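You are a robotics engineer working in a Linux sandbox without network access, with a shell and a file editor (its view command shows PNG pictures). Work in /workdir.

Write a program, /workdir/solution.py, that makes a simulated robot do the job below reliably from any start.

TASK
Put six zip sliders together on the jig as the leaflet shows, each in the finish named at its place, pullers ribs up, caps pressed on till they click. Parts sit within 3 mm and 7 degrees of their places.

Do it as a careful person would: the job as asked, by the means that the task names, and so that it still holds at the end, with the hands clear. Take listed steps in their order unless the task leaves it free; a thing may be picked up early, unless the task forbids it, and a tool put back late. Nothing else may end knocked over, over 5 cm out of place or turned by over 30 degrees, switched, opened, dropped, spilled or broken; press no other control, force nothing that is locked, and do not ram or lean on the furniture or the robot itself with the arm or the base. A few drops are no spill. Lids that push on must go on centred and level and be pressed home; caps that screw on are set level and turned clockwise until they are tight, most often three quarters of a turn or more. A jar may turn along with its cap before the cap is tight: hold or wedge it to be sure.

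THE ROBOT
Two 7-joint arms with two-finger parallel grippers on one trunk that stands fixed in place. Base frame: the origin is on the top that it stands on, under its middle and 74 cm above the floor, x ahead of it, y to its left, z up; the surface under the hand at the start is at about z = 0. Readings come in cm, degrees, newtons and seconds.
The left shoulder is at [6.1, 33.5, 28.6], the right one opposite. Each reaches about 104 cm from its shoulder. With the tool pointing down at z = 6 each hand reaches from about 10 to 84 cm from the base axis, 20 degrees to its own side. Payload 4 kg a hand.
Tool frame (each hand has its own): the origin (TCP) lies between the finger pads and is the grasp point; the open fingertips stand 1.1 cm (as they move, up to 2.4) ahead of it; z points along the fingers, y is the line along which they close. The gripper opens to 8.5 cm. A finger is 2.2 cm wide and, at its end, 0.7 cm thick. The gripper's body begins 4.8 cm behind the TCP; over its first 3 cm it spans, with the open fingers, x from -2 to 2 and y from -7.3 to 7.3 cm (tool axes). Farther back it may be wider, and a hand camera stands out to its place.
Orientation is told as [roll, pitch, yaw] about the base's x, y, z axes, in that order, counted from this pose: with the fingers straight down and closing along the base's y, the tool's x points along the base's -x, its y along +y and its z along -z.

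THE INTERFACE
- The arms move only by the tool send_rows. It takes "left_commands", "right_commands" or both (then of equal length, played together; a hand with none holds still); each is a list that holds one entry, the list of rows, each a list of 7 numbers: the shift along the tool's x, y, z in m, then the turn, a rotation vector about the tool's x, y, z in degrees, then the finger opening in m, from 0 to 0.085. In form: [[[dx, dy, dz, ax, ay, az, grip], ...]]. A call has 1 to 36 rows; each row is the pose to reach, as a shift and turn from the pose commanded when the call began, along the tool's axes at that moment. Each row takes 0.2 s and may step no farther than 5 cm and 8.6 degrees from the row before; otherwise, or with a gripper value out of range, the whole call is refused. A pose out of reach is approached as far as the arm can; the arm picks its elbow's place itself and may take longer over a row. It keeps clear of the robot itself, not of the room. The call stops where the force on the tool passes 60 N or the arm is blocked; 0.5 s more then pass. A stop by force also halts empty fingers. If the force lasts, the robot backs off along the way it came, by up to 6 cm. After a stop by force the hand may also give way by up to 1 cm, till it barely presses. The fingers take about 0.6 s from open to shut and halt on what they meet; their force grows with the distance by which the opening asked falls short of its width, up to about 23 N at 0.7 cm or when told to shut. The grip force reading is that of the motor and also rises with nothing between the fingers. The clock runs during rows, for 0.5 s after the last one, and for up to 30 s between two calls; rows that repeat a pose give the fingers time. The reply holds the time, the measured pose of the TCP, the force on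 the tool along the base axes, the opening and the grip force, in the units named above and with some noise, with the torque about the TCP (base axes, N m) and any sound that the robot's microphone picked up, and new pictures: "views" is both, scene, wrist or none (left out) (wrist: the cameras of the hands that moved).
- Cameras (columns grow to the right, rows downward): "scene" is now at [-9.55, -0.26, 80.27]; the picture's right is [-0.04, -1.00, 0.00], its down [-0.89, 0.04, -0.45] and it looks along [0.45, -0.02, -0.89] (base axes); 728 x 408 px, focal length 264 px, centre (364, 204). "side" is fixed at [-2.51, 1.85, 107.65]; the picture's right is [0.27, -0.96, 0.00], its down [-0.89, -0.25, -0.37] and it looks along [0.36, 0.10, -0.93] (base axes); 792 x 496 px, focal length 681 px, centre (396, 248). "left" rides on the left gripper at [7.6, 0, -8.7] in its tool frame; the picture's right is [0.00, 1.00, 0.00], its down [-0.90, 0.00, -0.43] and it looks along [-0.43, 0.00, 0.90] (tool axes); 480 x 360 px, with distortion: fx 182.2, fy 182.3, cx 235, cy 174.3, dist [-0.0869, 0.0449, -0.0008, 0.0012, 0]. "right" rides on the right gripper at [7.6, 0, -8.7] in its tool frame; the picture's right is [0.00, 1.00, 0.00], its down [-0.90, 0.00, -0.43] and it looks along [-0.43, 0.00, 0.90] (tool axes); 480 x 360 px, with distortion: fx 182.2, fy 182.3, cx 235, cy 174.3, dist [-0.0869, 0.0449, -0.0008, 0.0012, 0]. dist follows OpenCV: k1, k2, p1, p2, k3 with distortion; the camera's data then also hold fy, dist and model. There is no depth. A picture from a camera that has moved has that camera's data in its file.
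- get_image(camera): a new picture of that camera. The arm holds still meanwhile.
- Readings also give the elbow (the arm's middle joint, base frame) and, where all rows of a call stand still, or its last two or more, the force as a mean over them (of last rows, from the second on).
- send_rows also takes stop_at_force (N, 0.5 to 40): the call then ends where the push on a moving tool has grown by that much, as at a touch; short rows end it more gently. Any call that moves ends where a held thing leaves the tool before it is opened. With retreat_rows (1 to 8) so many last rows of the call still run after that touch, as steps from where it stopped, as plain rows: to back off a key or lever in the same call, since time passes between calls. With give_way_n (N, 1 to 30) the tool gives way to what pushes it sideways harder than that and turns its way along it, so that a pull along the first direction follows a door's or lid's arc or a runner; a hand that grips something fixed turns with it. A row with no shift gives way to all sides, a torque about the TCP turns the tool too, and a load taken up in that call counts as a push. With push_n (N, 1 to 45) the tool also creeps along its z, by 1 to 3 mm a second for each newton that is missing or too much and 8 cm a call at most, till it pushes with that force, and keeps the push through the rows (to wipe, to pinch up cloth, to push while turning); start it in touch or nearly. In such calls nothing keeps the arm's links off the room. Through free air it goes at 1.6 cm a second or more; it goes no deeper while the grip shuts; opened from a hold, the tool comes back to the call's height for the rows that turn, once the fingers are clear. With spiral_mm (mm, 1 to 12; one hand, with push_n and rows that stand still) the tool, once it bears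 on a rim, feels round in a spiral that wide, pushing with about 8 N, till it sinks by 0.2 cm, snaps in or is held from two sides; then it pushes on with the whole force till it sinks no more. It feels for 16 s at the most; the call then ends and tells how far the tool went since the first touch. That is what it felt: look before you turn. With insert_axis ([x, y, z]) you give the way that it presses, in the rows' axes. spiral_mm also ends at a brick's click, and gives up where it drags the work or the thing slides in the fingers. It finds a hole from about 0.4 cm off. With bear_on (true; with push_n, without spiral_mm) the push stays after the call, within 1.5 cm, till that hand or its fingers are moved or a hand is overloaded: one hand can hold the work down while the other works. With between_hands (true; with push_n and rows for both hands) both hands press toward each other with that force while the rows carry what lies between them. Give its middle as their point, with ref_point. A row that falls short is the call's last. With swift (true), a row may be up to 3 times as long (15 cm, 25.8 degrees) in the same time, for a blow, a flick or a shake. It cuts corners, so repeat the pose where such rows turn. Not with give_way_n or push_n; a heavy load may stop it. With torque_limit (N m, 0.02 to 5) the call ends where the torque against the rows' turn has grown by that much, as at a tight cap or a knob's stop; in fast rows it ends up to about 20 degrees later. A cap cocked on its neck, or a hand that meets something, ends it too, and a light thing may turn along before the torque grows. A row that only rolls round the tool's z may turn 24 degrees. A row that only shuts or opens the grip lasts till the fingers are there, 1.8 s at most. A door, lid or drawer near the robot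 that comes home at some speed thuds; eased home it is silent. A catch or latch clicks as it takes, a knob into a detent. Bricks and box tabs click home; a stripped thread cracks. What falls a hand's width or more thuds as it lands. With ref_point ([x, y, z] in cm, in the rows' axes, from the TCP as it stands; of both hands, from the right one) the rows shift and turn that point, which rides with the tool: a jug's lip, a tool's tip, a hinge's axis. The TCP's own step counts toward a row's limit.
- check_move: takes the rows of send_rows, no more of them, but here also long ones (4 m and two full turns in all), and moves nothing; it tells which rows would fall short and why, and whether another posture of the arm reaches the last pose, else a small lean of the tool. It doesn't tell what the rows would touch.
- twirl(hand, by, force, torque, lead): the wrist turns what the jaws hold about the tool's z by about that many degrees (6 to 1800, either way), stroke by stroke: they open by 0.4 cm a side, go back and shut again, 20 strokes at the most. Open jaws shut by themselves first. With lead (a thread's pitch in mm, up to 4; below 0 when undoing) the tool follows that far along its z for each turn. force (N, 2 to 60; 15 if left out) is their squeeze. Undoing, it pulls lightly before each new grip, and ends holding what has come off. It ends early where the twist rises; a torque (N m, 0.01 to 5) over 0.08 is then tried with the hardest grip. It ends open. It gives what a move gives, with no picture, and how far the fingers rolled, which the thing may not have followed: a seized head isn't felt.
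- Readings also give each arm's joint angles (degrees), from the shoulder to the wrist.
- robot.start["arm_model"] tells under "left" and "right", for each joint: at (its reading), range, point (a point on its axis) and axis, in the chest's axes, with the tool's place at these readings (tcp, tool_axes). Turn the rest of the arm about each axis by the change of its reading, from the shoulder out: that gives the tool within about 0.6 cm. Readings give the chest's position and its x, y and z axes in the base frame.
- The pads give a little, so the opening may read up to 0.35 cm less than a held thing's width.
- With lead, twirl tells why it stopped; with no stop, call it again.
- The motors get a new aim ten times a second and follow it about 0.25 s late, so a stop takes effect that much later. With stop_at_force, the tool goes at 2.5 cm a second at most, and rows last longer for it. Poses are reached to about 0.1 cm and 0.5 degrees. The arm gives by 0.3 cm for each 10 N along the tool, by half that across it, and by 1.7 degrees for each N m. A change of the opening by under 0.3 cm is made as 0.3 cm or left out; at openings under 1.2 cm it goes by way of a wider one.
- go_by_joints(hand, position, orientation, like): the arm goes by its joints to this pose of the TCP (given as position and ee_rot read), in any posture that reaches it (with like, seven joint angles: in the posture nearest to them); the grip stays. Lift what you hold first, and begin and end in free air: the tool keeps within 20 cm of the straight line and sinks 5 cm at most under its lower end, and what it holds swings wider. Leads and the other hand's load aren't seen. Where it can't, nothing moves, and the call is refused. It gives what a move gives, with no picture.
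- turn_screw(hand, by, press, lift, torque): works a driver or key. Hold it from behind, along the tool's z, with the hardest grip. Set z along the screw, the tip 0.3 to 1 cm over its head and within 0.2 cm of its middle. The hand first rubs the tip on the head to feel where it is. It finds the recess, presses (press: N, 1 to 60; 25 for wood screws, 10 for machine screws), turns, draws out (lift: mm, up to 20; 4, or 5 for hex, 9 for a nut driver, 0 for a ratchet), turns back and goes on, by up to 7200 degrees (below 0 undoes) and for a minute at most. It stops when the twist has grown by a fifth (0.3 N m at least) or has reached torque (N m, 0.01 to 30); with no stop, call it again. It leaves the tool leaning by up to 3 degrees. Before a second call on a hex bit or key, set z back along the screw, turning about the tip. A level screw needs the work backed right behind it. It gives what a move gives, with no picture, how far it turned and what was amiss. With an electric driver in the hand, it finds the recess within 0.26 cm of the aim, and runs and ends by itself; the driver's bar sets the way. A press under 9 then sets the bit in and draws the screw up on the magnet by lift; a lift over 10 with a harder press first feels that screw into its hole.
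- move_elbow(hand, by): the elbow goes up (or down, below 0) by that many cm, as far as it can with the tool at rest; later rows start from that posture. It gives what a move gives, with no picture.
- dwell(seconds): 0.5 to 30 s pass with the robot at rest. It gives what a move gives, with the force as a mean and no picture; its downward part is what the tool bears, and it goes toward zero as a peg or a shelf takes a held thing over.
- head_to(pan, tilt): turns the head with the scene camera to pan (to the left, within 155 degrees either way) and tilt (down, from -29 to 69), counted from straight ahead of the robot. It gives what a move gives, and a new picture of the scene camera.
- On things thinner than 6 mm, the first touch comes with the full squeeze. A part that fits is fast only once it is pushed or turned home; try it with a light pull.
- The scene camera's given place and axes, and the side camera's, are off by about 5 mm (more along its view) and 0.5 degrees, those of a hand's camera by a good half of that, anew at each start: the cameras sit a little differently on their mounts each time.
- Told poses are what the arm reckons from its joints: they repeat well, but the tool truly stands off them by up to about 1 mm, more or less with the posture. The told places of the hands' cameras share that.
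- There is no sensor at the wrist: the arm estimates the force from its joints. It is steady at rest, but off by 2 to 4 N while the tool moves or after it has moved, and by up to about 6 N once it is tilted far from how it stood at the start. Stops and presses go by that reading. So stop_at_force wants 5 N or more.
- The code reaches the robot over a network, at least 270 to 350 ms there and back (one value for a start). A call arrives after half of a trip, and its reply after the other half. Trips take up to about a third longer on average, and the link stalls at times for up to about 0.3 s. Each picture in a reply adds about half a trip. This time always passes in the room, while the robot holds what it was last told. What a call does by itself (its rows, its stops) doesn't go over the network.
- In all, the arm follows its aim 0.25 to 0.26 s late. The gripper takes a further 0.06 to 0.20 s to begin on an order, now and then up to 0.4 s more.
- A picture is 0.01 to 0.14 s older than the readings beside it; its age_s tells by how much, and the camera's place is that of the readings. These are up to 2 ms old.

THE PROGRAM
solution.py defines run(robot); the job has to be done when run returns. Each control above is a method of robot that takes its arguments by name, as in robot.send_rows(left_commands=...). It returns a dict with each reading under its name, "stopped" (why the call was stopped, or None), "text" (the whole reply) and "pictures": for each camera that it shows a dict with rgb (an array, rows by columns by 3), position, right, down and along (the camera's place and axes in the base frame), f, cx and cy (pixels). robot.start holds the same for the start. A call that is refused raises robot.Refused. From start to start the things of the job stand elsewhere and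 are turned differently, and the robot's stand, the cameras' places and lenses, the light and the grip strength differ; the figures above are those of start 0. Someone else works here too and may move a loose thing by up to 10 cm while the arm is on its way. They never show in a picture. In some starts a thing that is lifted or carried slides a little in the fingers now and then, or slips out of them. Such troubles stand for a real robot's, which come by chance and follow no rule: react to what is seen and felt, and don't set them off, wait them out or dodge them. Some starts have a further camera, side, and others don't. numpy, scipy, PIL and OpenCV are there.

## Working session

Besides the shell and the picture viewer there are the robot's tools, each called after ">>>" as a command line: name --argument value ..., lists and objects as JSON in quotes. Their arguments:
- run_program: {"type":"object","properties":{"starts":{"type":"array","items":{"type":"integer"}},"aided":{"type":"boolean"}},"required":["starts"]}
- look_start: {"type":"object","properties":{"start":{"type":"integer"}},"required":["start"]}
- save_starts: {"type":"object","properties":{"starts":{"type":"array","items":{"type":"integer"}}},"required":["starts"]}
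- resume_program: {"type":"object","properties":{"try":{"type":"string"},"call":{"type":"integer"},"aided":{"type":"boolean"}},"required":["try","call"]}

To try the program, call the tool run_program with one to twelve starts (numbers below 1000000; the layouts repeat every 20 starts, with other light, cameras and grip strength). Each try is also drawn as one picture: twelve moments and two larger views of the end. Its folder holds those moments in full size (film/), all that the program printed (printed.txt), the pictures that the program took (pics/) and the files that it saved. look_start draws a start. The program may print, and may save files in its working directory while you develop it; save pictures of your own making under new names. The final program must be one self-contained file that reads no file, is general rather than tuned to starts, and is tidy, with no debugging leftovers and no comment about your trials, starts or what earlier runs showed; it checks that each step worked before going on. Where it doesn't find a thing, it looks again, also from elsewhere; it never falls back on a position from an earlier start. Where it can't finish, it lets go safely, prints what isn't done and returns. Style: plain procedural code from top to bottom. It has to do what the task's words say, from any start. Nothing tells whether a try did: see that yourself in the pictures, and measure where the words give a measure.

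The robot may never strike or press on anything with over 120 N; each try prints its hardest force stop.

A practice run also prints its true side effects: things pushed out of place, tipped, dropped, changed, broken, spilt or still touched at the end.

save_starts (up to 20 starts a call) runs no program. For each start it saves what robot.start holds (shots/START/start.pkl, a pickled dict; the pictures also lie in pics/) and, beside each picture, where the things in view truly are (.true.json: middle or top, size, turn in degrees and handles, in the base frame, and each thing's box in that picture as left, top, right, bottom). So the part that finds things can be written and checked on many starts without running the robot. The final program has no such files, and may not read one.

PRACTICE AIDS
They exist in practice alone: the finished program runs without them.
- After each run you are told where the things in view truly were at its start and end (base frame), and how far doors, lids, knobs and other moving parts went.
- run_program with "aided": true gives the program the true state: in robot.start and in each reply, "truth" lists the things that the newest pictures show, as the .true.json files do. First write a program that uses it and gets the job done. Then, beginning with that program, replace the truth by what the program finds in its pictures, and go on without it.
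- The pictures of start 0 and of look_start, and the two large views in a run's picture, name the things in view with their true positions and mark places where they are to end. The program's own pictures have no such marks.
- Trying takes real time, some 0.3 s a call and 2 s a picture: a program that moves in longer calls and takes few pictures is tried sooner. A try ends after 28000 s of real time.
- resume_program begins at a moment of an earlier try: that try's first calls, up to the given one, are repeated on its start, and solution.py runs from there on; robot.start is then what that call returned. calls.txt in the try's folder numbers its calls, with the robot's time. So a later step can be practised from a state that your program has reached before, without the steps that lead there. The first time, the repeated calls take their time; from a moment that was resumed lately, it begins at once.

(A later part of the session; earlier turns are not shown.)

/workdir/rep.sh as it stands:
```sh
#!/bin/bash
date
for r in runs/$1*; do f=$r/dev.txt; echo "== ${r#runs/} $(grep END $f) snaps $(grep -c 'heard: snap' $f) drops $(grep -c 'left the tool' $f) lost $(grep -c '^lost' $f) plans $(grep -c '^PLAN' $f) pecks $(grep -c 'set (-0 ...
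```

>>> run_program --starts '[160,161,163,164,165,166,167,169,172,175,176,179]'

```text
start 160: the program ran to its end; ended at 1448 s after 557 calls; force stops 0; side effects: none; picture: runs/034_start160/film.png
truly, at the start (base frame, cm): gold slider body middle [51.5, 31.7, 1.3], turned 59.0 degrees; gold slider puller middle [44.5, 11.2, 1.9], turned -93.0 degrees; black slider body middle [31.9, 42.3, 0.8], turned 123.0 degrees; black slider puller middle [44.5, -9.6, 1.9], turned -92.0 degrees; silver slider body middle [45.3, 35.2, 1.7], turned -96.0 degrees; silver slider puller middle [44.5, 16.6, 1.9], turned -88.0 degrees; black slider body middle [44.9, 27.1, 1.7], turned -39.0 degrees; black slider puller middle [44.5, 6.2, 1.9], turned -89.0 degrees; silver slider body middle [22.2, 34.7, 1.7], turned 118.0 degrees; silver slider puller middle [44.5, -4.1, 1.9], turned -87.0 degrees; gold slider body middle [39.6, 41.1, 0.8], turned -130.0 degrees; gold slider puller middle [44.5, 0.9, 1.9], turned -91.0 degrees; gold slider cap middle [43.6, -21.4, 1.3], turned -47.0 degrees; black slider cap middle [25.3, -28.1, 1.3], turned -160.0 degrees; silver slider cap middle [41.8, -30.6, 0.4], turned 96.0 degrees; black slider cap middle [39.8, -22.0, 1.3], turned -3.0 degrees
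truly, at the end (base frame, cm): gold slider body middle [31.1, -10.5, 2.7], turned -90.0 degrees; gold slider puller middle [33.7, 17.5, 3.2], turned -90.0 degrees; black slider body middle [31.1, 0.7, 2.7], turned -90.0 degrees; black slider puller middle [33.7, 0.7, 3.2], turned -90.0 degrees; silver slider body middle [31.1, 6.3, 2.7], turned -90.0 degrees; silver slider puller middle [33.7, 6.3, 3.2], turned -90.0 degrees; black slider body middle [31.1, 11.9, 2.7], turned -90.0 degrees; black slider puller middle [33.8, 11.9, 3.2], turned -90.0 degrees; silver slider body middle [31.1, -4.9, 2.7], turned -91.0 degrees; silver slider puller middle [33.7, -4.9, 3.2], turned -90.0 degrees; gold slider body middle [31.1, 17.5, 2.7], turned -89.0 degrees; gold slider puller middle [33.7, -10.5, 3.2], turned -90.0 degrees; gold slider cap middle [30.8, 17.5, 3.4], turned -89.0 degrees; black slider cap middle [30.8, 0.7, 3.4], turned 89.0 degrees; silver slider cap middle [30.8, -4.9, 3.4], turned -91.0 degrees; black slider cap middle [30.8, 11.9, 3.4], turned -89.0 degrees

start 161: the program ran to its end; ended at 2436 s after 1004 calls; force stops 0; side effects: none; picture: runs/034_start161/film.png
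truly, at the start (base frame, cm): gold slider body middle [18.6, 29.1, 1.7], turned 82.0 degrees; gold slider puller middle [39.5, 6.2, 1.9], turned -93.0 degrees; black slider body middle [29.0, 37.6, 0.8], turned -144.0 degrees; black slider puller middle [39.5, -14.6, 1.9], turned -92.0 degrees; silver slider body middle [22.3, 22.4, 1.7], turned -179.0 degrees; silver slider puller middle [39.5, 11.6, 1.9], turned -88.0 degrees; black slider body middle [38.4, 32.2, 1.5], turned 118.0 degrees; black slider puller middle [39.5, 1.1, 1.9], turned -89.0 degrees; silver slider body middle [26.6, 22.7, 1.7], turned 177.0 degrees; silver slider puller middle [39.5, -9.2, 1.9], turned -87.0 degrees; gold slider body middle [31.8, 28.5, 1.7], turned -105.0 degrees; gold slider puller middle [39.5, -4.1, 1.9], turned -91.0 degrees; gold slider cap middle [37.0, -24.1, 1.3], turned -83.0 degrees; black slider cap middle [15.0, -34.5, 0.4], turned -23.0 degrees; silver slider cap middle [30.1, -32.0, 1.3], turned 73.0 degrees; black slider cap middle [29.5, -24.1, 1.3], turned -79.0 degrees
truly, at the end (base frame, cm): gold slider body middle [26.1, -15.5, 2.7], turned -90.0 degrees; gold slider puller middle [28.7, 12.5, 3.2], turned -90.0 degrees; black slider body middle [26.1, 6.9, 2.7], turned -90.0 degrees; black slider puller middle [28.6, -4.3, 3.2], turned -90.0 degrees; silver slider body middle [26.1, 1.3, 2.7], turned -90.0 degrees; silver slider puller middle [39.6, 11.4, 1.9], turned -90.0 degrees; black slider body middle [26.1, -4.3, 2.7], turned -90.0 degrees; black slider puller middle [28.6, 6.9, 3.2], turned -90.0 degrees; silver slider body middle [26.1, -9.9, 2.7], turned -90.0 degrees; silver slider puller middle [28.7, 1.3, 3.2], turned -90.0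 degrees; gold slider body middle [26.1, 12.5, 2.7], turned -90.0 degrees; gold slider puller middle [28.8, -15.5, 3.2], turned -89.0 degrees; gold slider cap middle [25.8, -15.5, 3.4], turned 90.0 degrees; black slider cap middle [25.8, -4.3, 3.4], turned -90.0 degrees; silver slider cap middle [30.1, -32.0, 1.3], turned 73.0 degrees; black slider cap middle [25.8, 6.9, 3.4], turned -90.0 degrees
Not done: the silver puller at place 5 from the left.
Not done: the silver cap at place 5 from the left.

start 163: the program ran to its end; ended at 1964 s after 807 calls; force stops 0; side effects: none; picture: runs/034_start163/film.png
truly, at the start (base frame, cm): gold slider body middle [42.3, 33.6, 1.7], turned -172.0 degrees; gold slider puller middle [44.5, 11.2, 1.9], turned -93.0 degrees; black slider body middle [25.9, 41.2, 0.8], turned -98.0 degrees; black slider puller middle [44.5, -9.6, 1.9], turned -92.0 degrees; silver slider body middle [20.4, 35.4, 1.5], turned 137.0 degrees; silver slider puller middle [44.5, 16.6, 1.9], turned -88.0 degrees; black slider body middle [19.4, 13.1, 1.3], turned 69.0 degrees; black slider puller middle [44.5, 6.2, 1.9], turned -89.0 degrees; silver slider body middle [25.8, 25.1, 1.7], turned -175.0 degrees; silver slider puller middle [44.5, -4.1, 1.9], turned -87.0 degrees; gold slider body middle [37.0, 37.9, 1.3], turned -69.0 degrees; gold slider puller middle [44.5, 0.9, 1.9], turned -91.0 degrees; gold slider cap middle [42.2, -20.0, 1.3], turned 15.0 degrees; black slider cap middle [29.2, -29.1, 1.3], turned 98.0 degrees; silver slider cap middle [32.7, -22.2, 1.3], turned -57.0 degrees; black slider cap middle [34.5, -19.1, 1.3], turned -79.0 degrees
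truly, at the end (base frame, cm): gold slider body middle [31.1, 17.6, 2.7], turned -90.0 degrees; gold slider puller middle [33.7, -10.4, 3.2], turned -90.0 degrees; black slider body middle [31.1, 0.8, 2.7], turned -90.0 degrees; black slider puller middle [33.6, 0.8, 3.2], turned -90.0 degrees; silver slider body middle [31.1, -4.8, 2.7], turned -89.0 degrees; silver slider puller middle [33.6, 6.4, 3.2], turned -91.0 degrees; black slider body middle [31.1, 11.9, 2.7], turned -89.0 degrees; black slider puller middle [33.7, 12.0, 3.2], turned -91.0 degrees; silver slider body middle [31.1, 6.4, 2.7], turned -90.0 degrees; silver slider puller middle [33.7, -4.8, 3.2], turned -91.0 degrees; gold slider body middle [31.1, -10.5, 2.7], turned -90.0 degrees; gold slider puller middle [33.7, 17.6, 3.2], turned -90.0 degrees; gold slider cap middle [30.9, 17.6, 3.4], turned -90.0 degrees; black slider cap middle [30.9, 0.8, 3.4], turned -90.0 degrees; silver slider cap middle [30.9, 6.4, 3.4], turned -89.0 degrees; black slider cap middle [30.8, 11.9, 3.4], turned 91.0 degrees

start 164: the program ran to its end; ended at 1433 s after 564 calls; force stops 0; side effects: none; picture: runs/034_start164/film.png
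truly, at the start (base frame, cm): gold slider body middle [47.6, 20.4, 1.7], turned 35.0 degrees; gold slider puller middle [44.5, 1.2, 1.9], turned -93.0 degrees; black slider body middle [25.9, 23.7, 1.7], turned -9.0 degrees; black slider puller middle [44.5, -19.6, 1.9], turned -92.0 degrees; silver slider body middle [46.7, 25.1, 1.7], turned 95.0 degrees; silver slider puller middle [44.5, 6.6, 1.9], turned -88.0 degrees; black slider body middle [41.2, 19.3, 1.7], turned 12.0 degrees; black slider puller middle [44.5, -3.9, 1.9], turned -89.0 degrees; silver slider body middle [28.9, 16.4, 1.7], turned -27.0 degrees; silver slider puller middle [44.5, -14.2, 1.9], turned -87.0 degrees; gold slider body middle [36.9, 32.6, 0.8], turned -67.0 degrees; gold slider puller middle [44.5, -9.1, 1.9], turned -91.0 degrees; gold slider cap middle [45.1, -31.8, 1.3], turned -110.0 degrees; black slider cap middle [23.7, -33.6, 1.3], turned -14.0 degrees; silver slider cap middle [38.4, -35.6, 1.3], turned -145.0 degrees; black slider cap middle [34.5, -29.1, 1.3], turned -79.0 degrees
truly, at the end (base frame, cm): gold slider body middle [31.1, -20.5, 2.7], turned -89.0 degrees; gold slider puller middle [33.7, 7.6, 3.2], turned -90.0 degrees; black slider body middle [31.1, -9.3, 2.7], turned -90.0 degrees; black slider puller middle [33.7, -9.3, 3.2], turned -91.0 degrees; silver slider body middle [31.1, -14.9, 2.7], turned -90.0 degrees; silver slider puller middle [33.6, -3.6, 3.2], turned -90.0 degrees; black slider body middle [31.1, 1.9, 2.7], turned -90.0 degrees; black slider puller middle [33.8, 1.9, 3.2], turned -91.0 degrees; silver slider body middle [31.1, -3.7, 2.7], turned -89.0 degrees; silver slider puller middle [33.6, -14.8, 3.2], turned -90.0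 degrees; gold slider body middle [31.1, 7.5, 2.7], turned -91.0 degrees; gold slider puller middle [33.7, -20.5, 3.2], turned -91.0 degrees; gold slider cap middle [30.8, 7.5, 3.4], turned 89.0 degrees; black slider cap middle [30.8, -9.3, 3.4], turned -90.0 degrees; silver slider cap middle [30.8, -3.7, 3.4], turned 91.0 degrees; black slider cap middle [30.8, 1.9, 3.4], turned -90.0 degrees

start 165: the program ran to its end; ended at 1400 s after 555 calls; force stops 0; side effects: none; picture: runs/034_start165/film.png
truly, at the start (base frame, cm): gold slider body middle [18.9, 29.2, 1.7], turned -162.0 degrees; gold slider puller middle [39.5, 16.2, 1.9], turned -93.0 degrees; black slider body middle [26.7, 47.0, 0.8], turned 1.0 degrees; black slider puller middle [39.5, -4.6, 1.9], turned -92.0 degrees; silver slider body middle [18.9, 43.1, 0.8], turned -73.0 degrees; silver slider puller middle [39.5, 21.6, 1.9], turned -88.0 degrees; black slider body middle [37.0, 31.1, 1.7], turned -92.0 degrees; black slider puller middle [39.5, 11.2, 1.9], turned -89.0 degrees; silver slider body middle [42.5, 38.3, 1.7], turned 4.0 degrees; silver slider puller middle [39.5, 0.9, 1.9], turned -87.0 degrees; gold slider body middle [34.4, 45.6, 0.8], turned 47.0 degrees; gold slider puller middle [39.5, 5.9, 1.9], turned -91.0 degrees; gold slider cap middle [32.6, -14.5, 1.3], turned 128.0 degrees; black slider cap middle [14.9, -24.9, 0.5], turned 14.0 degrees; silver slider cap middle [29.5, -20.3, 1.3], turned -93.0 degrees; black slider cap middle [26.9, -15.5, 1.3], turned 52.0 degrees
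truly, at the end (base frame, cm): gold slider body middle [26.1, 22.5, 2.7], turned -90.0 degrees; gold slider puller middle [28.8, 22.6, 3.2], turned -90.0 degrees; black slider body middle [26.1, 5.7, 2.7], turned -91.0 degrees; black slider puller middle [28.7, 5.7, 3.2], turned -90.0 degrees; silver slider body middle [26.1, 0.1, 2.7], turned -90.0 degrees; silver slider puller middle [28.7, 11.3, 3.2], turned -90.0 degrees; black slider body middle [26.1, 17.0, 2.7], turned -90.0 degrees; black slider puller middle [28.7, 16.9, 3.2], turned -90.0 degrees; silver slider body middle [26.1, 11.3, 2.7], turned -91.0 degrees; silver slider puller middle [28.7, 0.1, 3.2], turned -90.0 degrees; gold slider body middle [26.1, -5.5, 2.7], turned -90.0 degrees; gold slider puller middle [28.8, -5.5, 3.2], turned -90.0 degrees; gold slider cap middle [25.8, 22.5, 3.4], turned 91.0 degrees; black slider cap middle [25.8, 5.7, 3.4], turned 89.0 degrees; silver slider cap middle [25.8, 11.4, 3.4], turned -91.0 degrees; black slider cap middle [25.8, 17.0, 3.4], turned -90.0 degrees

start 166: the program ran to its end; ended at 2410 s after 739 calls; force stops 0; side effects: none; picture: runs/034_start166/film.png
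truly, at the start (base frame, cm): gold slider body middle [20.2, 15.3, 1.5], turned -46.0 degrees; gold slider puller middle [44.5, 1.2, 1.9], turned -93.0 degrees; black slider body middle [31.3, 32.7, 0.8], turned 162.0 degrees; black slider puller middle [44.5, -19.6, 1.9], turned -92.0 degrees; silver slider body middle [40.6, 16.9, 1.7], turned -121.0 degrees; silver slider puller middle [44.5, 6.6, 1.9], turned -88.0 degrees; black slider body middle [46.3, 17.1, 1.7], turned 63.0 degrees; black slider puller middle [44.5, -3.9, 1.9], turned -89.0 degrees; silver slider body middle [23.7, 24.4, 1.7], turned -116.0 degrees; silver slider puller middle [44.5, -14.2, 1.9], turned -87.0 degrees; gold slider body middle [31.2, 26.2, 1.7], turned 111.0 degrees; gold slider puller middle [44.5, -9.1, 1.9], turned -91.0 degrees; gold slider cap middle [42.0, -29.1, 1.3], turned -83.0 degrees; black slider cap middle [16.4, -37.0, 0.4], turned -113.0 degrees; silver slider cap middle [33.8, -40.7, 0.4], turned -114.0 degrees; black slider cap middle [33.1, -26.5, 1.3], turned -136.0 degrees
truly, at the end (base frame, cm): gold slider body middle [31.1, -20.5, 2.7], turned -90.0 degrees; gold slider puller middle [33.7, 7.5, 3.2], turned -90.0 degrees; black slider body middle [31.1, -9.3, 2.7], turned -90.0 degrees; black slider puller middle [33.8, -9.3, 3.2], turned -91.0 degrees; silver slider body middle [31.1, -3.7, 2.7], turned -90.0 degrees; silver slider puller middle [33.7, -3.8, 3.2], turned -89.0 degrees; black slider body middle [31.1, 1.9, 2.7], turned -90.0 degrees; black slider puller middle [33.8, 1.9, 3.2], turned -90.0 degrees; silver slider body middle [31.1, -14.9, 2.7], turned -90.0 degrees; silver slider puller middle [33.7, -14.9, 3.2], turned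 -90.0 degrees; gold slider body middle [31.1, 7.5, 2.7], turned -90.0 degrees; gold slider puller middle [33.7, -20.5, 3.2], turned -90.0 degrees; gold slider cap middle [30.8, 7.5, 3.4], turned -90.0 degrees; black slider cap middle [30.8, -9.3, 3.4], turned -90.0 degrees; silver slider cap middle [30.8, -14.9, 3.4], turned 90.0 degrees; black slider cap middle [30.8, 1.9, 3.4], turned 90.0 degrees

start 167: the program ran to its end; ended at 1289 s after 501 calls; force stops 0; side effects: none; picture: runs/034_start167/film.png
truly, at the start (base frame, cm): gold slider body middle [34.5, 16.1, 1.7], turned -78.0 degrees; gold slider puller middle [44.5, 1.2, 1.9], turned -93.0 degrees; black slider body middle [33.9, 23.9, 1.7], turned -29.0 degrees; black slider puller middle [44.5, -19.6, 1.9], turned -92.0 degrees; silver slider body middle [44.4, 25.8, 1.7], turned 103.0 degrees; silver slider puller middle [44.5, 6.6, 1.9], turned -88.0 degrees; black slider body middle [49.4, 17.8, 1.7], turned 156.0 degrees; black slider puller middle [44.5, -3.8, 1.9], turned -89.0 degrees; silver slider body middle [20.5, 15.1, 1.6], turned -47.0 degrees; silver slider puller middle [44.5, -14.1, 1.9], turned -87.0 degrees; gold slider body middle [25.7, 32.6, 0.8], turned 55.0 degrees; gold slider puller middle [44.5, -9.1, 1.9], turned -91.0 degrees; gold slider cap middle [45.3, -31.2, 1.3], turned -101.0 degrees; black slider cap middle [29.4, -43.7, 0.4], turned 55.0 degrees; silver slider cap middle [37.5, -35.0, 1.3], turned -179.0 degrees; black slider cap middle [35.7, -31.6, 1.3], turned 89.0 degrees
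truly, at the end (base frame, cm): gold slider body middle [31.1, 7.5, 2.7], turned -90.0 degrees; gold slider puller middle [33.7, 7.5, 3.2], turned -90.0 degrees; black slider body middle [31.1, 1.9, 2.7], turned -90.0 degrees; black slider puller middle [33.7, -9.3, 3.2], turned -90.0 degrees; silver slider body middle [31.1, -3.7, 2.7], turned -90.0 degrees; silver slider puller middle [33.7, -3.6, 3.2], turned -90.0 degrees; black slider body middle [31.1, -9.2, 2.7], turned -90.0 degrees; black slider puller middle [33.6, 2.0, 3.2], turned -91.0 degrees; silver slider body middle [31.1, -14.8, 2.7], turned -90.0 degrees; silver slider puller middle [33.7, -14.8, 3.2], turned -91.0 degrees; gold slider body middle [31.1, -20.5, 2.7], turned -90.0 degrees; gold slider puller middle [33.8, -20.4, 3.2], turned -90.0 degrees; gold slider cap middle [30.8, -20.5, 3.4], turned -90.0 degrees; black slider cap middle [30.8, -9.2, 3.4], turned -90.0 degrees; silver slider cap middle [30.8, -3.7, 3.4], turned 90.0 degrees; black slider cap middle [30.8, 1.9, 3.4], turned -89.0 degrees

start 169: the program ran to its end; ended at 1348 s after 538 calls; force stops 0; side effects: none; picture: runs/034_start169/film.png
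truly, at the start (base frame, cm): gold slider body middle [29.5, 21.1, 1.7], turned -78.0 degrees; gold slider puller middle [39.5, 6.2, 1.9], turned -93.0 degrees; black slider body middle [26.6, 37.3, 0.8], turned 172.0 degrees; black slider puller middle [39.5, -14.6, 1.9], turned -92.0 degrees; silver slider body middle [43.1, 22.2, 1.7], turned -168.0 degrees; silver slider puller middle [39.5, 11.6, 1.9], turned -88.0 degrees; black slider body middle [14.2, 18.1, 1.1], turned 88.0 degrees; black slider puller middle [39.5, 1.1, 1.9], turned -89.0 degrees; silver slider body middle [20.9, 20.3, 1.7], turned -132.0 degrees; silver slider puller middle [39.5, -9.2, 1.9], turned -87.0 degrees; gold slider body middle [30.0, 32.1, 1.5], turned -6.0 degrees; gold slider puller middle [39.5, -4.1, 1.9], turned -91.0 degrees; gold slider cap middle [37.0, -24.1, 1.3], turned -83.0 degrees; black slider cap middle [14.8, -30.6, 0.5], turned 25.0 degrees; silver slider cap middle [30.9, -26.2, 1.3], turned 15.0 degrees; black slider cap middle [26.0, -21.2, 1.3], turned -176.0 degrees
truly, at the end (base frame, cm): gold slider body middle [26.1, 12.5, 2.7], turned -90.0 degrees; gold slider puller middle [28.7, 12.5, 3.2], turned -90.0 degrees; black slider body middle [26.1, 6.9, 2.7], turned -90.0 degrees; black slider puller middle [28.7, -4.3, 3.2], turned -89.0 degrees; silver slider body middle [26.1, 1.3, 2.7], turned -90.0 degrees; silver slider puller middle [28.7, -9.8, 3.2], turned -90.0 degrees; black slider body middle [26.1, -4.3, 2.7], turned -89.0 degrees; black slider puller middle [28.7, 7.0, 3.2], turned -91.0 degrees; silver slider body middle [26.1, -9.9, 2.7], turned -90.0 degrees; silver slider puller middle [28.6, 1.4, 3.2], turned -91.0 degrees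; gold slider body middle [26.1, -15.5, 2.7], turned -90.0 degrees; gold slider puller middle [28.7, -15.4, 3.2], turned -91.0 degrees; gold slider cap middle [25.8, 12.5, 3.4], turned 91.0 degrees; black slider cap middle [25.8, -4.3, 3.4], turned 91.0 degrees; silver slider cap middle [25.8, -9.9, 3.4], turned -91.0 degrees; black slider cap middle [25.8, 6.9, 3.4], turned 91.0 degrees

start 172: the program ran to its end; ended at 1256 s after 488 calls; force stops 0; side effects: none; picture: runs/034_start172/film.png
truly, at the start (base frame, cm): gold slider body middle [19.7, 5.1, 1.4], turned -125.0 degrees; gold slider puller middle [44.5, 11.2, 1.9], turned -93.0 degrees; black slider body middle [29.3, 41.9, 0.8], turned 116.0 degrees; black slider puller middle [44.5, -9.6, 1.9], turned -92.0 degrees; silver slider body middle [46.3, 30.1, 1.7], turned 10.0 degrees; silver slider puller middle [44.5, 16.6, 1.9], turned -88.0 degrees; black slider body middle [27.4, 26.0, 1.7], turned 117.0 degrees; black slider puller middle [44.5, 6.1, 1.9], turned -89.0 degrees; silver slider body middle [19.7, 12.3, 0.8], turned -171.0 degrees; silver slider puller middle [44.5, -4.2, 1.9], turned -87.0 degrees; gold slider body middle [35.0, 42.4, 0.8], turned 115.0 degrees; gold slider puller middle [44.5, 0.9, 1.9], turned -91.0 degrees; gold slider cap middle [40.8, -20.7, 1.3], turned -156.0 degrees; black slider cap middle [30.0, -26.8, 1.3], turned -153.0 degrees; silver slider cap middle [34.7, -30.6, 0.4], turned -6.0 degrees; black slider cap middle [35.9, -21.5, 1.3], turned -65.0 degrees
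truly, at the end (base frame, cm): gold slider body middle [31.1, 17.5, 2.7], turned -90.0 degrees; gold slider puller middle [33.7, 17.5, 3.2], turned -90.0 degrees; black slider body middle [31.1, 0.7, 2.7], turned -89.0 degrees; black slider puller middle [33.7, 0.7, 3.2], turned -89.0 degrees; silver slider body middle [31.1, 6.3, 2.7], turned -90.0 degrees; silver slider puller middle [33.7, -4.9, 3.2], turned -90.0 degrees; black slider body middle [31.1, 11.9, 2.7], turned -90.0 degrees; black slider puller middle [33.8, 11.9, 3.2], turned -90.0 degrees; silver slider body middle [31.1, -4.9, 2.7], turned -90.0 degrees; silver slider puller middle [33.7, 6.4, 3.2], turned -90.0 degrees; gold slider body middle [31.1, -10.5, 2.7], turned -90.0 degrees; gold slider puller middle [33.7, -10.5, 3.2], turned -90.0 degrees; gold slider cap middle [30.8, 17.5, 3.4], turned 90.0 degrees; black slider cap middle [30.8, 0.7, 3.4], turned 91.0 degrees; silver slider cap middle [30.8, -4.9, 3.4], turned -90.0 degrees; black slider cap middle [30.8, 11.9, 3.4], turned -90.0 degrees

start 175: the program ran to its end; ended at 1323 s after 532 calls; force stops 0; side effects: none; picture: runs/034_start175/film.png
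truly, at the start (base frame, cm): gold slider body middle [47.4, 16.5, 1.7], turned 79.0 degrees; gold slider puller middle [44.5, 1.2, 1.9], turned -93.0 degrees; black slider body middle [32.4, 23.0, 1.7], turned -20.0 degrees; black slider puller middle [44.5, -19.6, 1.9], turned -92.0 degrees; silver slider body middle [50.0, 23.5, 1.7], turned -91.0 degrees; silver slider puller middle [44.5, 6.6, 1.9], turned -88.0 degrees; black slider body middle [25.3, 13.9, 1.7], turned 106.0 degrees; black slider puller middle [44.5, -3.8, 1.9], turned -89.0 degrees; silver slider body middle [19.6, 12.4, 1.3], turned 20.0 degrees; silver slider puller middle [44.5, -14.1, 1.9], turned -87.0 degrees; gold slider body middle [39.3, 31.3, 0.8], turned -176.0 degrees; gold slider puller middle [44.5, -9.1, 1.9], turned -91.0 degrees; gold slider cap middle [38.9, -31.3, 1.3], turned -133.0 degrees; black slider cap middle [20.7, -34.0, 1.0], turned -130.0 degrees; silver slider cap middle [35.9, -36.5, 1.3], turned 113.0 degrees; black slider cap middle [34.8, -30.3, 1.3], turned -44.0 degrees
truly, at the end (base frame, cm): gold slider body middle [31.1, -20.5, 2.7], turned -90.0 degrees; gold slider puller middle [33.7, -20.6, 3.2], turned -89.0 degrees; black slider body middle [31.1, 1.9, 2.7], turned -90.0 degrees; black slider puller middle [33.7, -9.3, 3.2], turned -90.0 degrees; silver slider body middle [31.1, -3.7, 2.7], turned -90.0 degrees; silver slider puller middle [33.7, -14.9, 3.2], turned -90.0 degrees; black slider body middle [31.1, -9.3, 2.7], turned -91.0 degrees; black slider puller middle [33.8, 1.9, 3.2], turned -90.0 degrees; silver slider body middle [31.1, -14.9, 2.7], turned -90.0 degrees; silver slider puller middle [33.7, -3.7, 3.2], turned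 -90.0 degrees; gold slider body middle [31.1, 7.5, 2.7], turned -90.0 degrees; gold slider puller middle [33.7, 7.5, 3.2], turned -90.0 degrees; gold slider cap middle [30.8, -20.5, 3.4], turned 90.0 degrees; black slider cap middle [30.8, -9.3, 3.4], turned -90.0 degrees; silver slider cap middle [30.8, -3.7, 3.4], turned 91.0 degrees; black slider cap middle [30.8, 1.9, 3.4], turned -90.0 degrees

start 176: the program ran to its end; ended at 1457 s after 566 calls; force stops 0; side effects: none; picture: runs/034_start176/film.png
truly, at the start (base frame, cm): gold slider body middle [46.9, 36.0, 1.7], turned 81.0 degrees; gold slider puller middle [44.5, 11.2, 1.9], turned -93.0 degrees; black slider body middle [25.6, 40.8, 0.8], turned 7.0 degrees; black slider puller middle [44.5, -9.6, 1.9], turned -92.0 degrees; silver slider body middle [26.1, 24.8, 1.7], turned -58.0 degrees; silver slider puller middle [44.5, 16.6, 1.9], turned -88.0 degrees; black slider body middle [19.6, 22.3, 1.4], turned 71.0 degrees; black slider puller middle [44.5, 6.2, 1.9], turned -89.0 degrees; silver slider body middle [43.1, 26.4, 1.7], turned 11.0 degrees; silver slider puller middle [44.5, -4.1, 1.9], turned -87.0 degrees; gold slider body middle [34.8, 34.3, 1.7], turned 80.0 degrees; gold slider puller middle [44.5, 0.9, 1.9], turned -91.0 degrees; gold slider cap middle [44.8, -21.3, 1.3], turned 111.0 degrees; black slider cap middle [26.5, -32.7, 0.4], turned 39.0 degrees; silver slider cap middle [34.9, -28.3, 1.3], turned 53.0 degrees; black slider cap middle [34.5, -19.1, 1.3], turned -79.0 degrees
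truly, at the end (base frame, cm): gold slider body middle [31.1, -10.5, 2.7], turned -90.0 degrees; gold slider puller middle [33.6, 17.6, 3.2], turned -90.0 degrees; black slider body middle [31.1, 0.7, 2.7], turned -90.0 degrees; black slider puller middle [33.6, 0.8, 3.2], turned -90.0 degrees; silver slider body middle [31.1, 6.3, 2.7], turned -90.0 degrees; silver slider puller middle [33.7, 6.4, 3.2], turned -91.0 degrees; black slider body middle [31.1, 11.9, 2.7], turned -90.0 degrees; black slider puller middle [33.7, 11.9, 3.2], turned -90.0 degrees; silver slider body middle [31.1, -4.8, 2.7], turned -91.0 degrees; silver slider puller middle [33.7, -4.8, 3.2], turned -90.0 degrees; gold slider body middle [31.0, 17.5, 2.7], turned -91.0 degrees; gold slider puller middle [33.7, -10.5, 3.2], turned -90.0 degrees; gold slider cap middle [30.8, 17.5, 3.4], turned 89.0 degrees; black slider cap middle [30.8, 11.9, 3.4], turned 89.0 degrees; silver slider cap middle [30.8, -4.8, 3.4], turned -89.0 degrees; black slider cap middle [30.8, 0.7, 3.4], turned -90.0 degrees

start 179: the program ran to its end; ended at 1588 s after 600 calls; force stops 0; side effects: none; picture: runs/034_start179/film.png
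truly, at the start (base frame, cm): gold slider body middle [35.4, 18.1, 1.7], turned 58.0 degrees; gold slider puller middle [44.5, 1.2, 1.9], turned -93.0 degrees; black slider body middle [34.1, 32.7, 0.8], turned -116.0 degrees; black slider puller middle [44.5, -19.6, 1.9], turned -92.0 degrees; silver slider body middle [46.8, 16.4, 1.7], turned 151.0 degrees; silver slider puller middle [44.5, 6.6, 1.9], turned -88.0 degrees; black slider body middle [43.0, 23.6, 1.7], turned -141.0 degrees; black slider puller middle [44.5, -3.9, 1.9], turned -89.0 degrees; silver slider body middle [23.2, 27.3, 1.3], turned -88.0 degrees; silver slider puller middle [44.5, -14.2, 1.9], turned -87.0 degrees; gold slider body middle [27.4, 32.2, 0.8], turned 54.0 degrees; gold slider puller middle [44.5, -9.1, 1.9], turned -91.0 degrees; gold slider cap middle [42.0, -29.1, 1.3], turned -83.0 degrees; black slider cap middle [22.8, -45.0, 0.4], turned -132.0 degrees; silver slider cap middle [35.6, -40.1, 1.0], turned 8.0 degrees; black slider cap middle [34.5, -29.1, 1.3], turned -79.0 degrees
truly, at the end (base frame, cm): gold slider body middle [31.1, 7.5, 2.7], turned -90.0 degrees; gold slider puller middle [33.8, 7.5, 3.2], turned -90.0 degrees; black slider body middle [31.1, -9.3, 2.7], turned -90.0 degrees; black slider puller middle [33.7, -9.4, 3.2], turned -89.0 degrees; silver slider body middle [31.1, -3.7, 2.7], turned -90.0 degrees; silver slider puller middle [33.6, -3.8, 3.2], turned -90.0 degrees; black slider body middle [31.1, 1.9, 2.7], turned -90.0 degrees; black slider puller middle [33.7, 1.9, 3.2], turned -90.0 degrees; silver slider body middle [31.1, -14.9, 2.7], turned -90.0 degrees; silver slider puller middle [33.6, -14.9, 3.2], turned -90.0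 degrees; gold slider body middle [31.1, -20.5, 2.7], turned -89.0 degrees; gold slider puller middle [33.7, -20.5, 3.2], turned -90.0 degrees; gold slider cap middle [30.8, 7.5, 3.4], turned -89.0 degrees; black slider cap middle [30.8, -9.3, 3.4], turned 90.0 degrees; silver slider cap middle [30.8, -14.9, 3.4], turned -90.0 degrees; black slider cap middle [30.8, 1.9, 3.4], turned -90.0 degrees
```

```bash
cd /workdir; ./rep.sh 034
```

```text
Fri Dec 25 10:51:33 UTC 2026
== 034_start160 END t 1440.7 calls 555 pictures 199 cpu 69 MB 399 snaps 6 drops 4 lost 5 plans 30 pecks 0 nudges 6
== 034_start161 END t 2432.2 calls 1003 pictures 324 cpu 127 MB 337 snaps 5 drops 0 lost 1 plans 65 pecks 0 nudges 5
  by joints right [23.6, 20.5, 56.2, 107.1, -19.2, 62.5, 20.0]
  by joints left [27.6, 24.0, 64.0, 107.1, -24.1, 64.2, 25.8]
  by joints left [26.1, 22.4, 61.1, 107.5, -22.1, 63.2, 23.3]
Not done: the silver puller at place 5 from the left.
Not done: the silver cap at place 5 from the left.
== 034_start163 END t 1960.7 calls 806 pictures 286 cpu 112 MB 449 snaps 6 drops 0 lost 1 plans 42 pecks 0 nudges 6
  unpressed p197 [30.8, 11.9] black cap [30.78, 11.89, 3.67] y0 t2 flat s2.1 tr1.4 [0.6, 0.59, 0.37] [0.0, -0.8] 
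  unpressed p212 [30.8, 6.4] silver cap [30.74, 6.31, 3.65] y175 t8 LEAN s1.5 tr0.8 [0.59, 0.47, 0.39] [0.0, 0.5] 
  unpressed p223 [30.6, 6.4] silver cap [30.63, 6.32, 3.69] y-4 t13 LEAN s1.2 tr0.7 [0.52, 0.45, 0.31] [0.0, 0.5] 
  !! call 550 right [27.69, -10.38, 4.88] aim [27.6, -10.4, 4.7] stopped in row 3 (right hand): the force on the tool changed by as muc []
  unpressed p245 [30.9, 6.4] None
  unpressed p256 [30.7, 6.4] silver cap [30.85, 6.46, 3.9] y-4 t0 flat s1.3 tr0.7 [0.34, 0.47, 0.53] [0.0, 0.4] 
  !! call 660 right [27.06, -10.39, 4.86] aim [27.1, -10.4, 4.5] stopped in row 3 (right hand): the force on the tool changed by as muc []
== 034_start164 END t 1424.7 calls 562 pictures 195 cpu 91 MB 342 snaps 7 drops 0 lost 0 plans 29 pecks 0 nudges 6
  !! call 340 right [34.3, -9.12, 5.94] aim [34.3, -9.2, 5.7] stopped in row 4 (right hand): the force on the tool changed by as muc []
  by joints right [24.2, 20.8, 57.5, 107.4, -19.9, 62.5, 20.7]
== 034_start165 END t 1395.8 calls 554 pictures 186 cpu 59 MB 342 snaps 6 drops 0 lost 0 plans 30 pecks 0 nudges 6
  by joints right [26.5, 22.5, 61.3, 107.3, -21.8, 63.4, 22.9]
== 034_start166 END t 2407.0 calls 738 pictures 348 cpu 686 MB 464 snaps 7 drops 2 lost 4 plans 33 pecks 0 nudges 6
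  by joints right [25.4, 21.9, 59.6, 107.3, -21.4, 62.9, 22.8]
  by joints left [26.1, 22.0, 60.8, 107.7, -21.9, 62.9, 22.9]
  pull 0.30: 0.03 c614 [30.81, -3.75, 5.86] F [-2.2, -1.1, -5.8] w 0.92 
== 034_start167 END t 1286.3 calls 500 pictures 175 cpu 71 MB 344 snaps 6 drops 0 lost 0 plans 26 pecks 0 nudges 6
  !! call 241 right [28.63, -14.98, 4.61] aim [28.6, -14.9, 4.5] stopped in row 3 (right hand): the force on the tool changed by as muc []
== 034_start169 END t 1335.7 calls 535 pictures 176 cpu 68 MB 340 snaps 6 drops 0 lost 0 plans 28 pecks 0 nudges 6
  by joints right [23.5, 21.3, 56.6, 107.3, -20.1, 62.1, 21.0]
  !! call 358 left [29.09, -4.32, 5.76] aim [29.1, -4.3, 5.4] stopped in row 4 (left hand): the force on the tool changed by as much []
  by joints left [33.7, 30.1, 76.8, 107.1, -31.4, 68.8, 33.9]
== 034_start172 END t 1248.8 calls 486 pictures 165 cpu 90 MB 342 snaps 6 drops 0 lost 0 plans 25 pecks 0 nudges 6
  by joints right [27.6, 23.1, 63.4, 107.4, -23.2, 63.8, 24.7]
== 034_start175 END t 1320.0 calls 531 pictures 193 cpu 72 MB 338 snaps 6 drops 0 lost 1 plans 27 pecks 0 nudges 6
  !! call 235 left [23.89, 13.35, 4.54] aim [23.9, 13.4, 4.3] stopped in row 2 (left hand): the force on the tool changed by as much []
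== 034_start176 END t 1450.3 calls 564 pictures 213 cpu 71 MB 375 snaps 6 drops 0 lost 0 plans 28 pecks 0 nudges 6
  by joints left [121.8, -20.0, 132.1, 107.1, 17.0, 60.5, -16.7]
  by joints right [27.0, 22.7, 62.0, 107.3, -22.4, 63.5, 23.7]
== 034_start179 END t 1585.0 calls 599 pictures 240 cpu 86 MB 379 snaps 6 drops 4 lost 5 plans 31 pecks 0 nudges 6
  !! call 276 left [28.54, -3.7, 4.99] aim [28.6, -3.7, 4.8] stopped in row 3 (left hand): the force on the tool changed by as much []
```

```bash
cd /workdir; ls; ls runs | tail -30; wc -l src/*.py; cat rep.sh
```

```text
__pycache__
arm.pkl
bench
bench.pkl
bench2.pkl
bm0.py
bm1.py
bm2.py
bm3.py
bm4.py
bm5.py
bm6.py
bm7.py
bp0.py
bp1.py
build.py
cal_body.py
cal_jig.py
cal_post.py
cal_pul.py
caplies0.pkl
caplies1.pkl
dev.py
dev2.py
devlog.py
dv.py
e0.py
e1.py
e10.py
e11.py
e12.py
e13.py
e14.py
e2.py
e3.py
e4.py
e5.py
e6.py
e7.py
e8.py
e9.py
ed.py
geo.py
ident.pkl
jigfit.pkl
jigs.pkl
labels.pkl
lib0.py
lv.py
m1.py
m2.py
mkb.py
mkres.py
mont.py
mounts.pkl
oddp.pkl
partpos.pkl
pics
rep.sh
ribs.pkl
runs
shots
solution.py
src
src_v1
src_v2
src_v3
src_v4
src_v5
src_v6
start0
stress.py
stress2.py
t1.py
t10.py
t11.py
t12.py
t13.py
t14.py
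t15.py
t16.py
t17.py
t18.py
t19.py
t2.py
t20.py
t21.py
t22.py
t23.py
t24.py
t25.py
t26.py
t27.py
t28.py
t29.py
t3.py
t30.py
t31.py
t32.py
t33.py
t34.py
t35.py
t36.py
t37.py
t38.py
t39.py
t4.py
t40.py
t41.py
t42.py
t43.py
t44.py
t5.py
t50.py
t51.py
t52.py
t53.py
t54.py
t55.py
t6.py
t7.py
t8.py
t9.py
truth.py
v
x1.py
x2.py
x3.py
x4.py
x5.py
x6.py
028_start132
028_start135
028_start136
028_start139
029_start126
030_start117
031_start126
032_start142
032_start143
032_start147
032_start148
032_start150
032_start151
032_start153
032_start154
032_start157
032_start158
033_start126
034_start160
034_start161
034_start163
034_start164
034_start165
034_start166
034_start167
034_start169
034_start172
034_start175
034_start176
034_start179
  177 src/a_head.py
  146 src/b_see.py
   74 src/c_find.py
  332 src/d_parts.py
  264 src/e_move.py
  105 src/f_stock.py
  241 src/g_plan.py
  388 src/h_work.py
   96 src/z_run.py
 1823 total
#!/bin/bash
date
for r in runs/$1*; do f=$r/dev.txt; echo "== ${r#runs/} $(grep END $f) snaps $(grep -c 'heard: snap' $f) drops $(grep -c 'left the tool' $f) lost $(grep -c '^lost' $f) plans $(grep -c '^PLAN' $f) pecks $(grep -c 'set (-0.42' $f) nudges $(grep -c nudged $f)"; grep -E "Not done|pull 0.30|unpressed|JIG|Stopped|by joints|force|blocked" $f | cut -c1-160; done
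```

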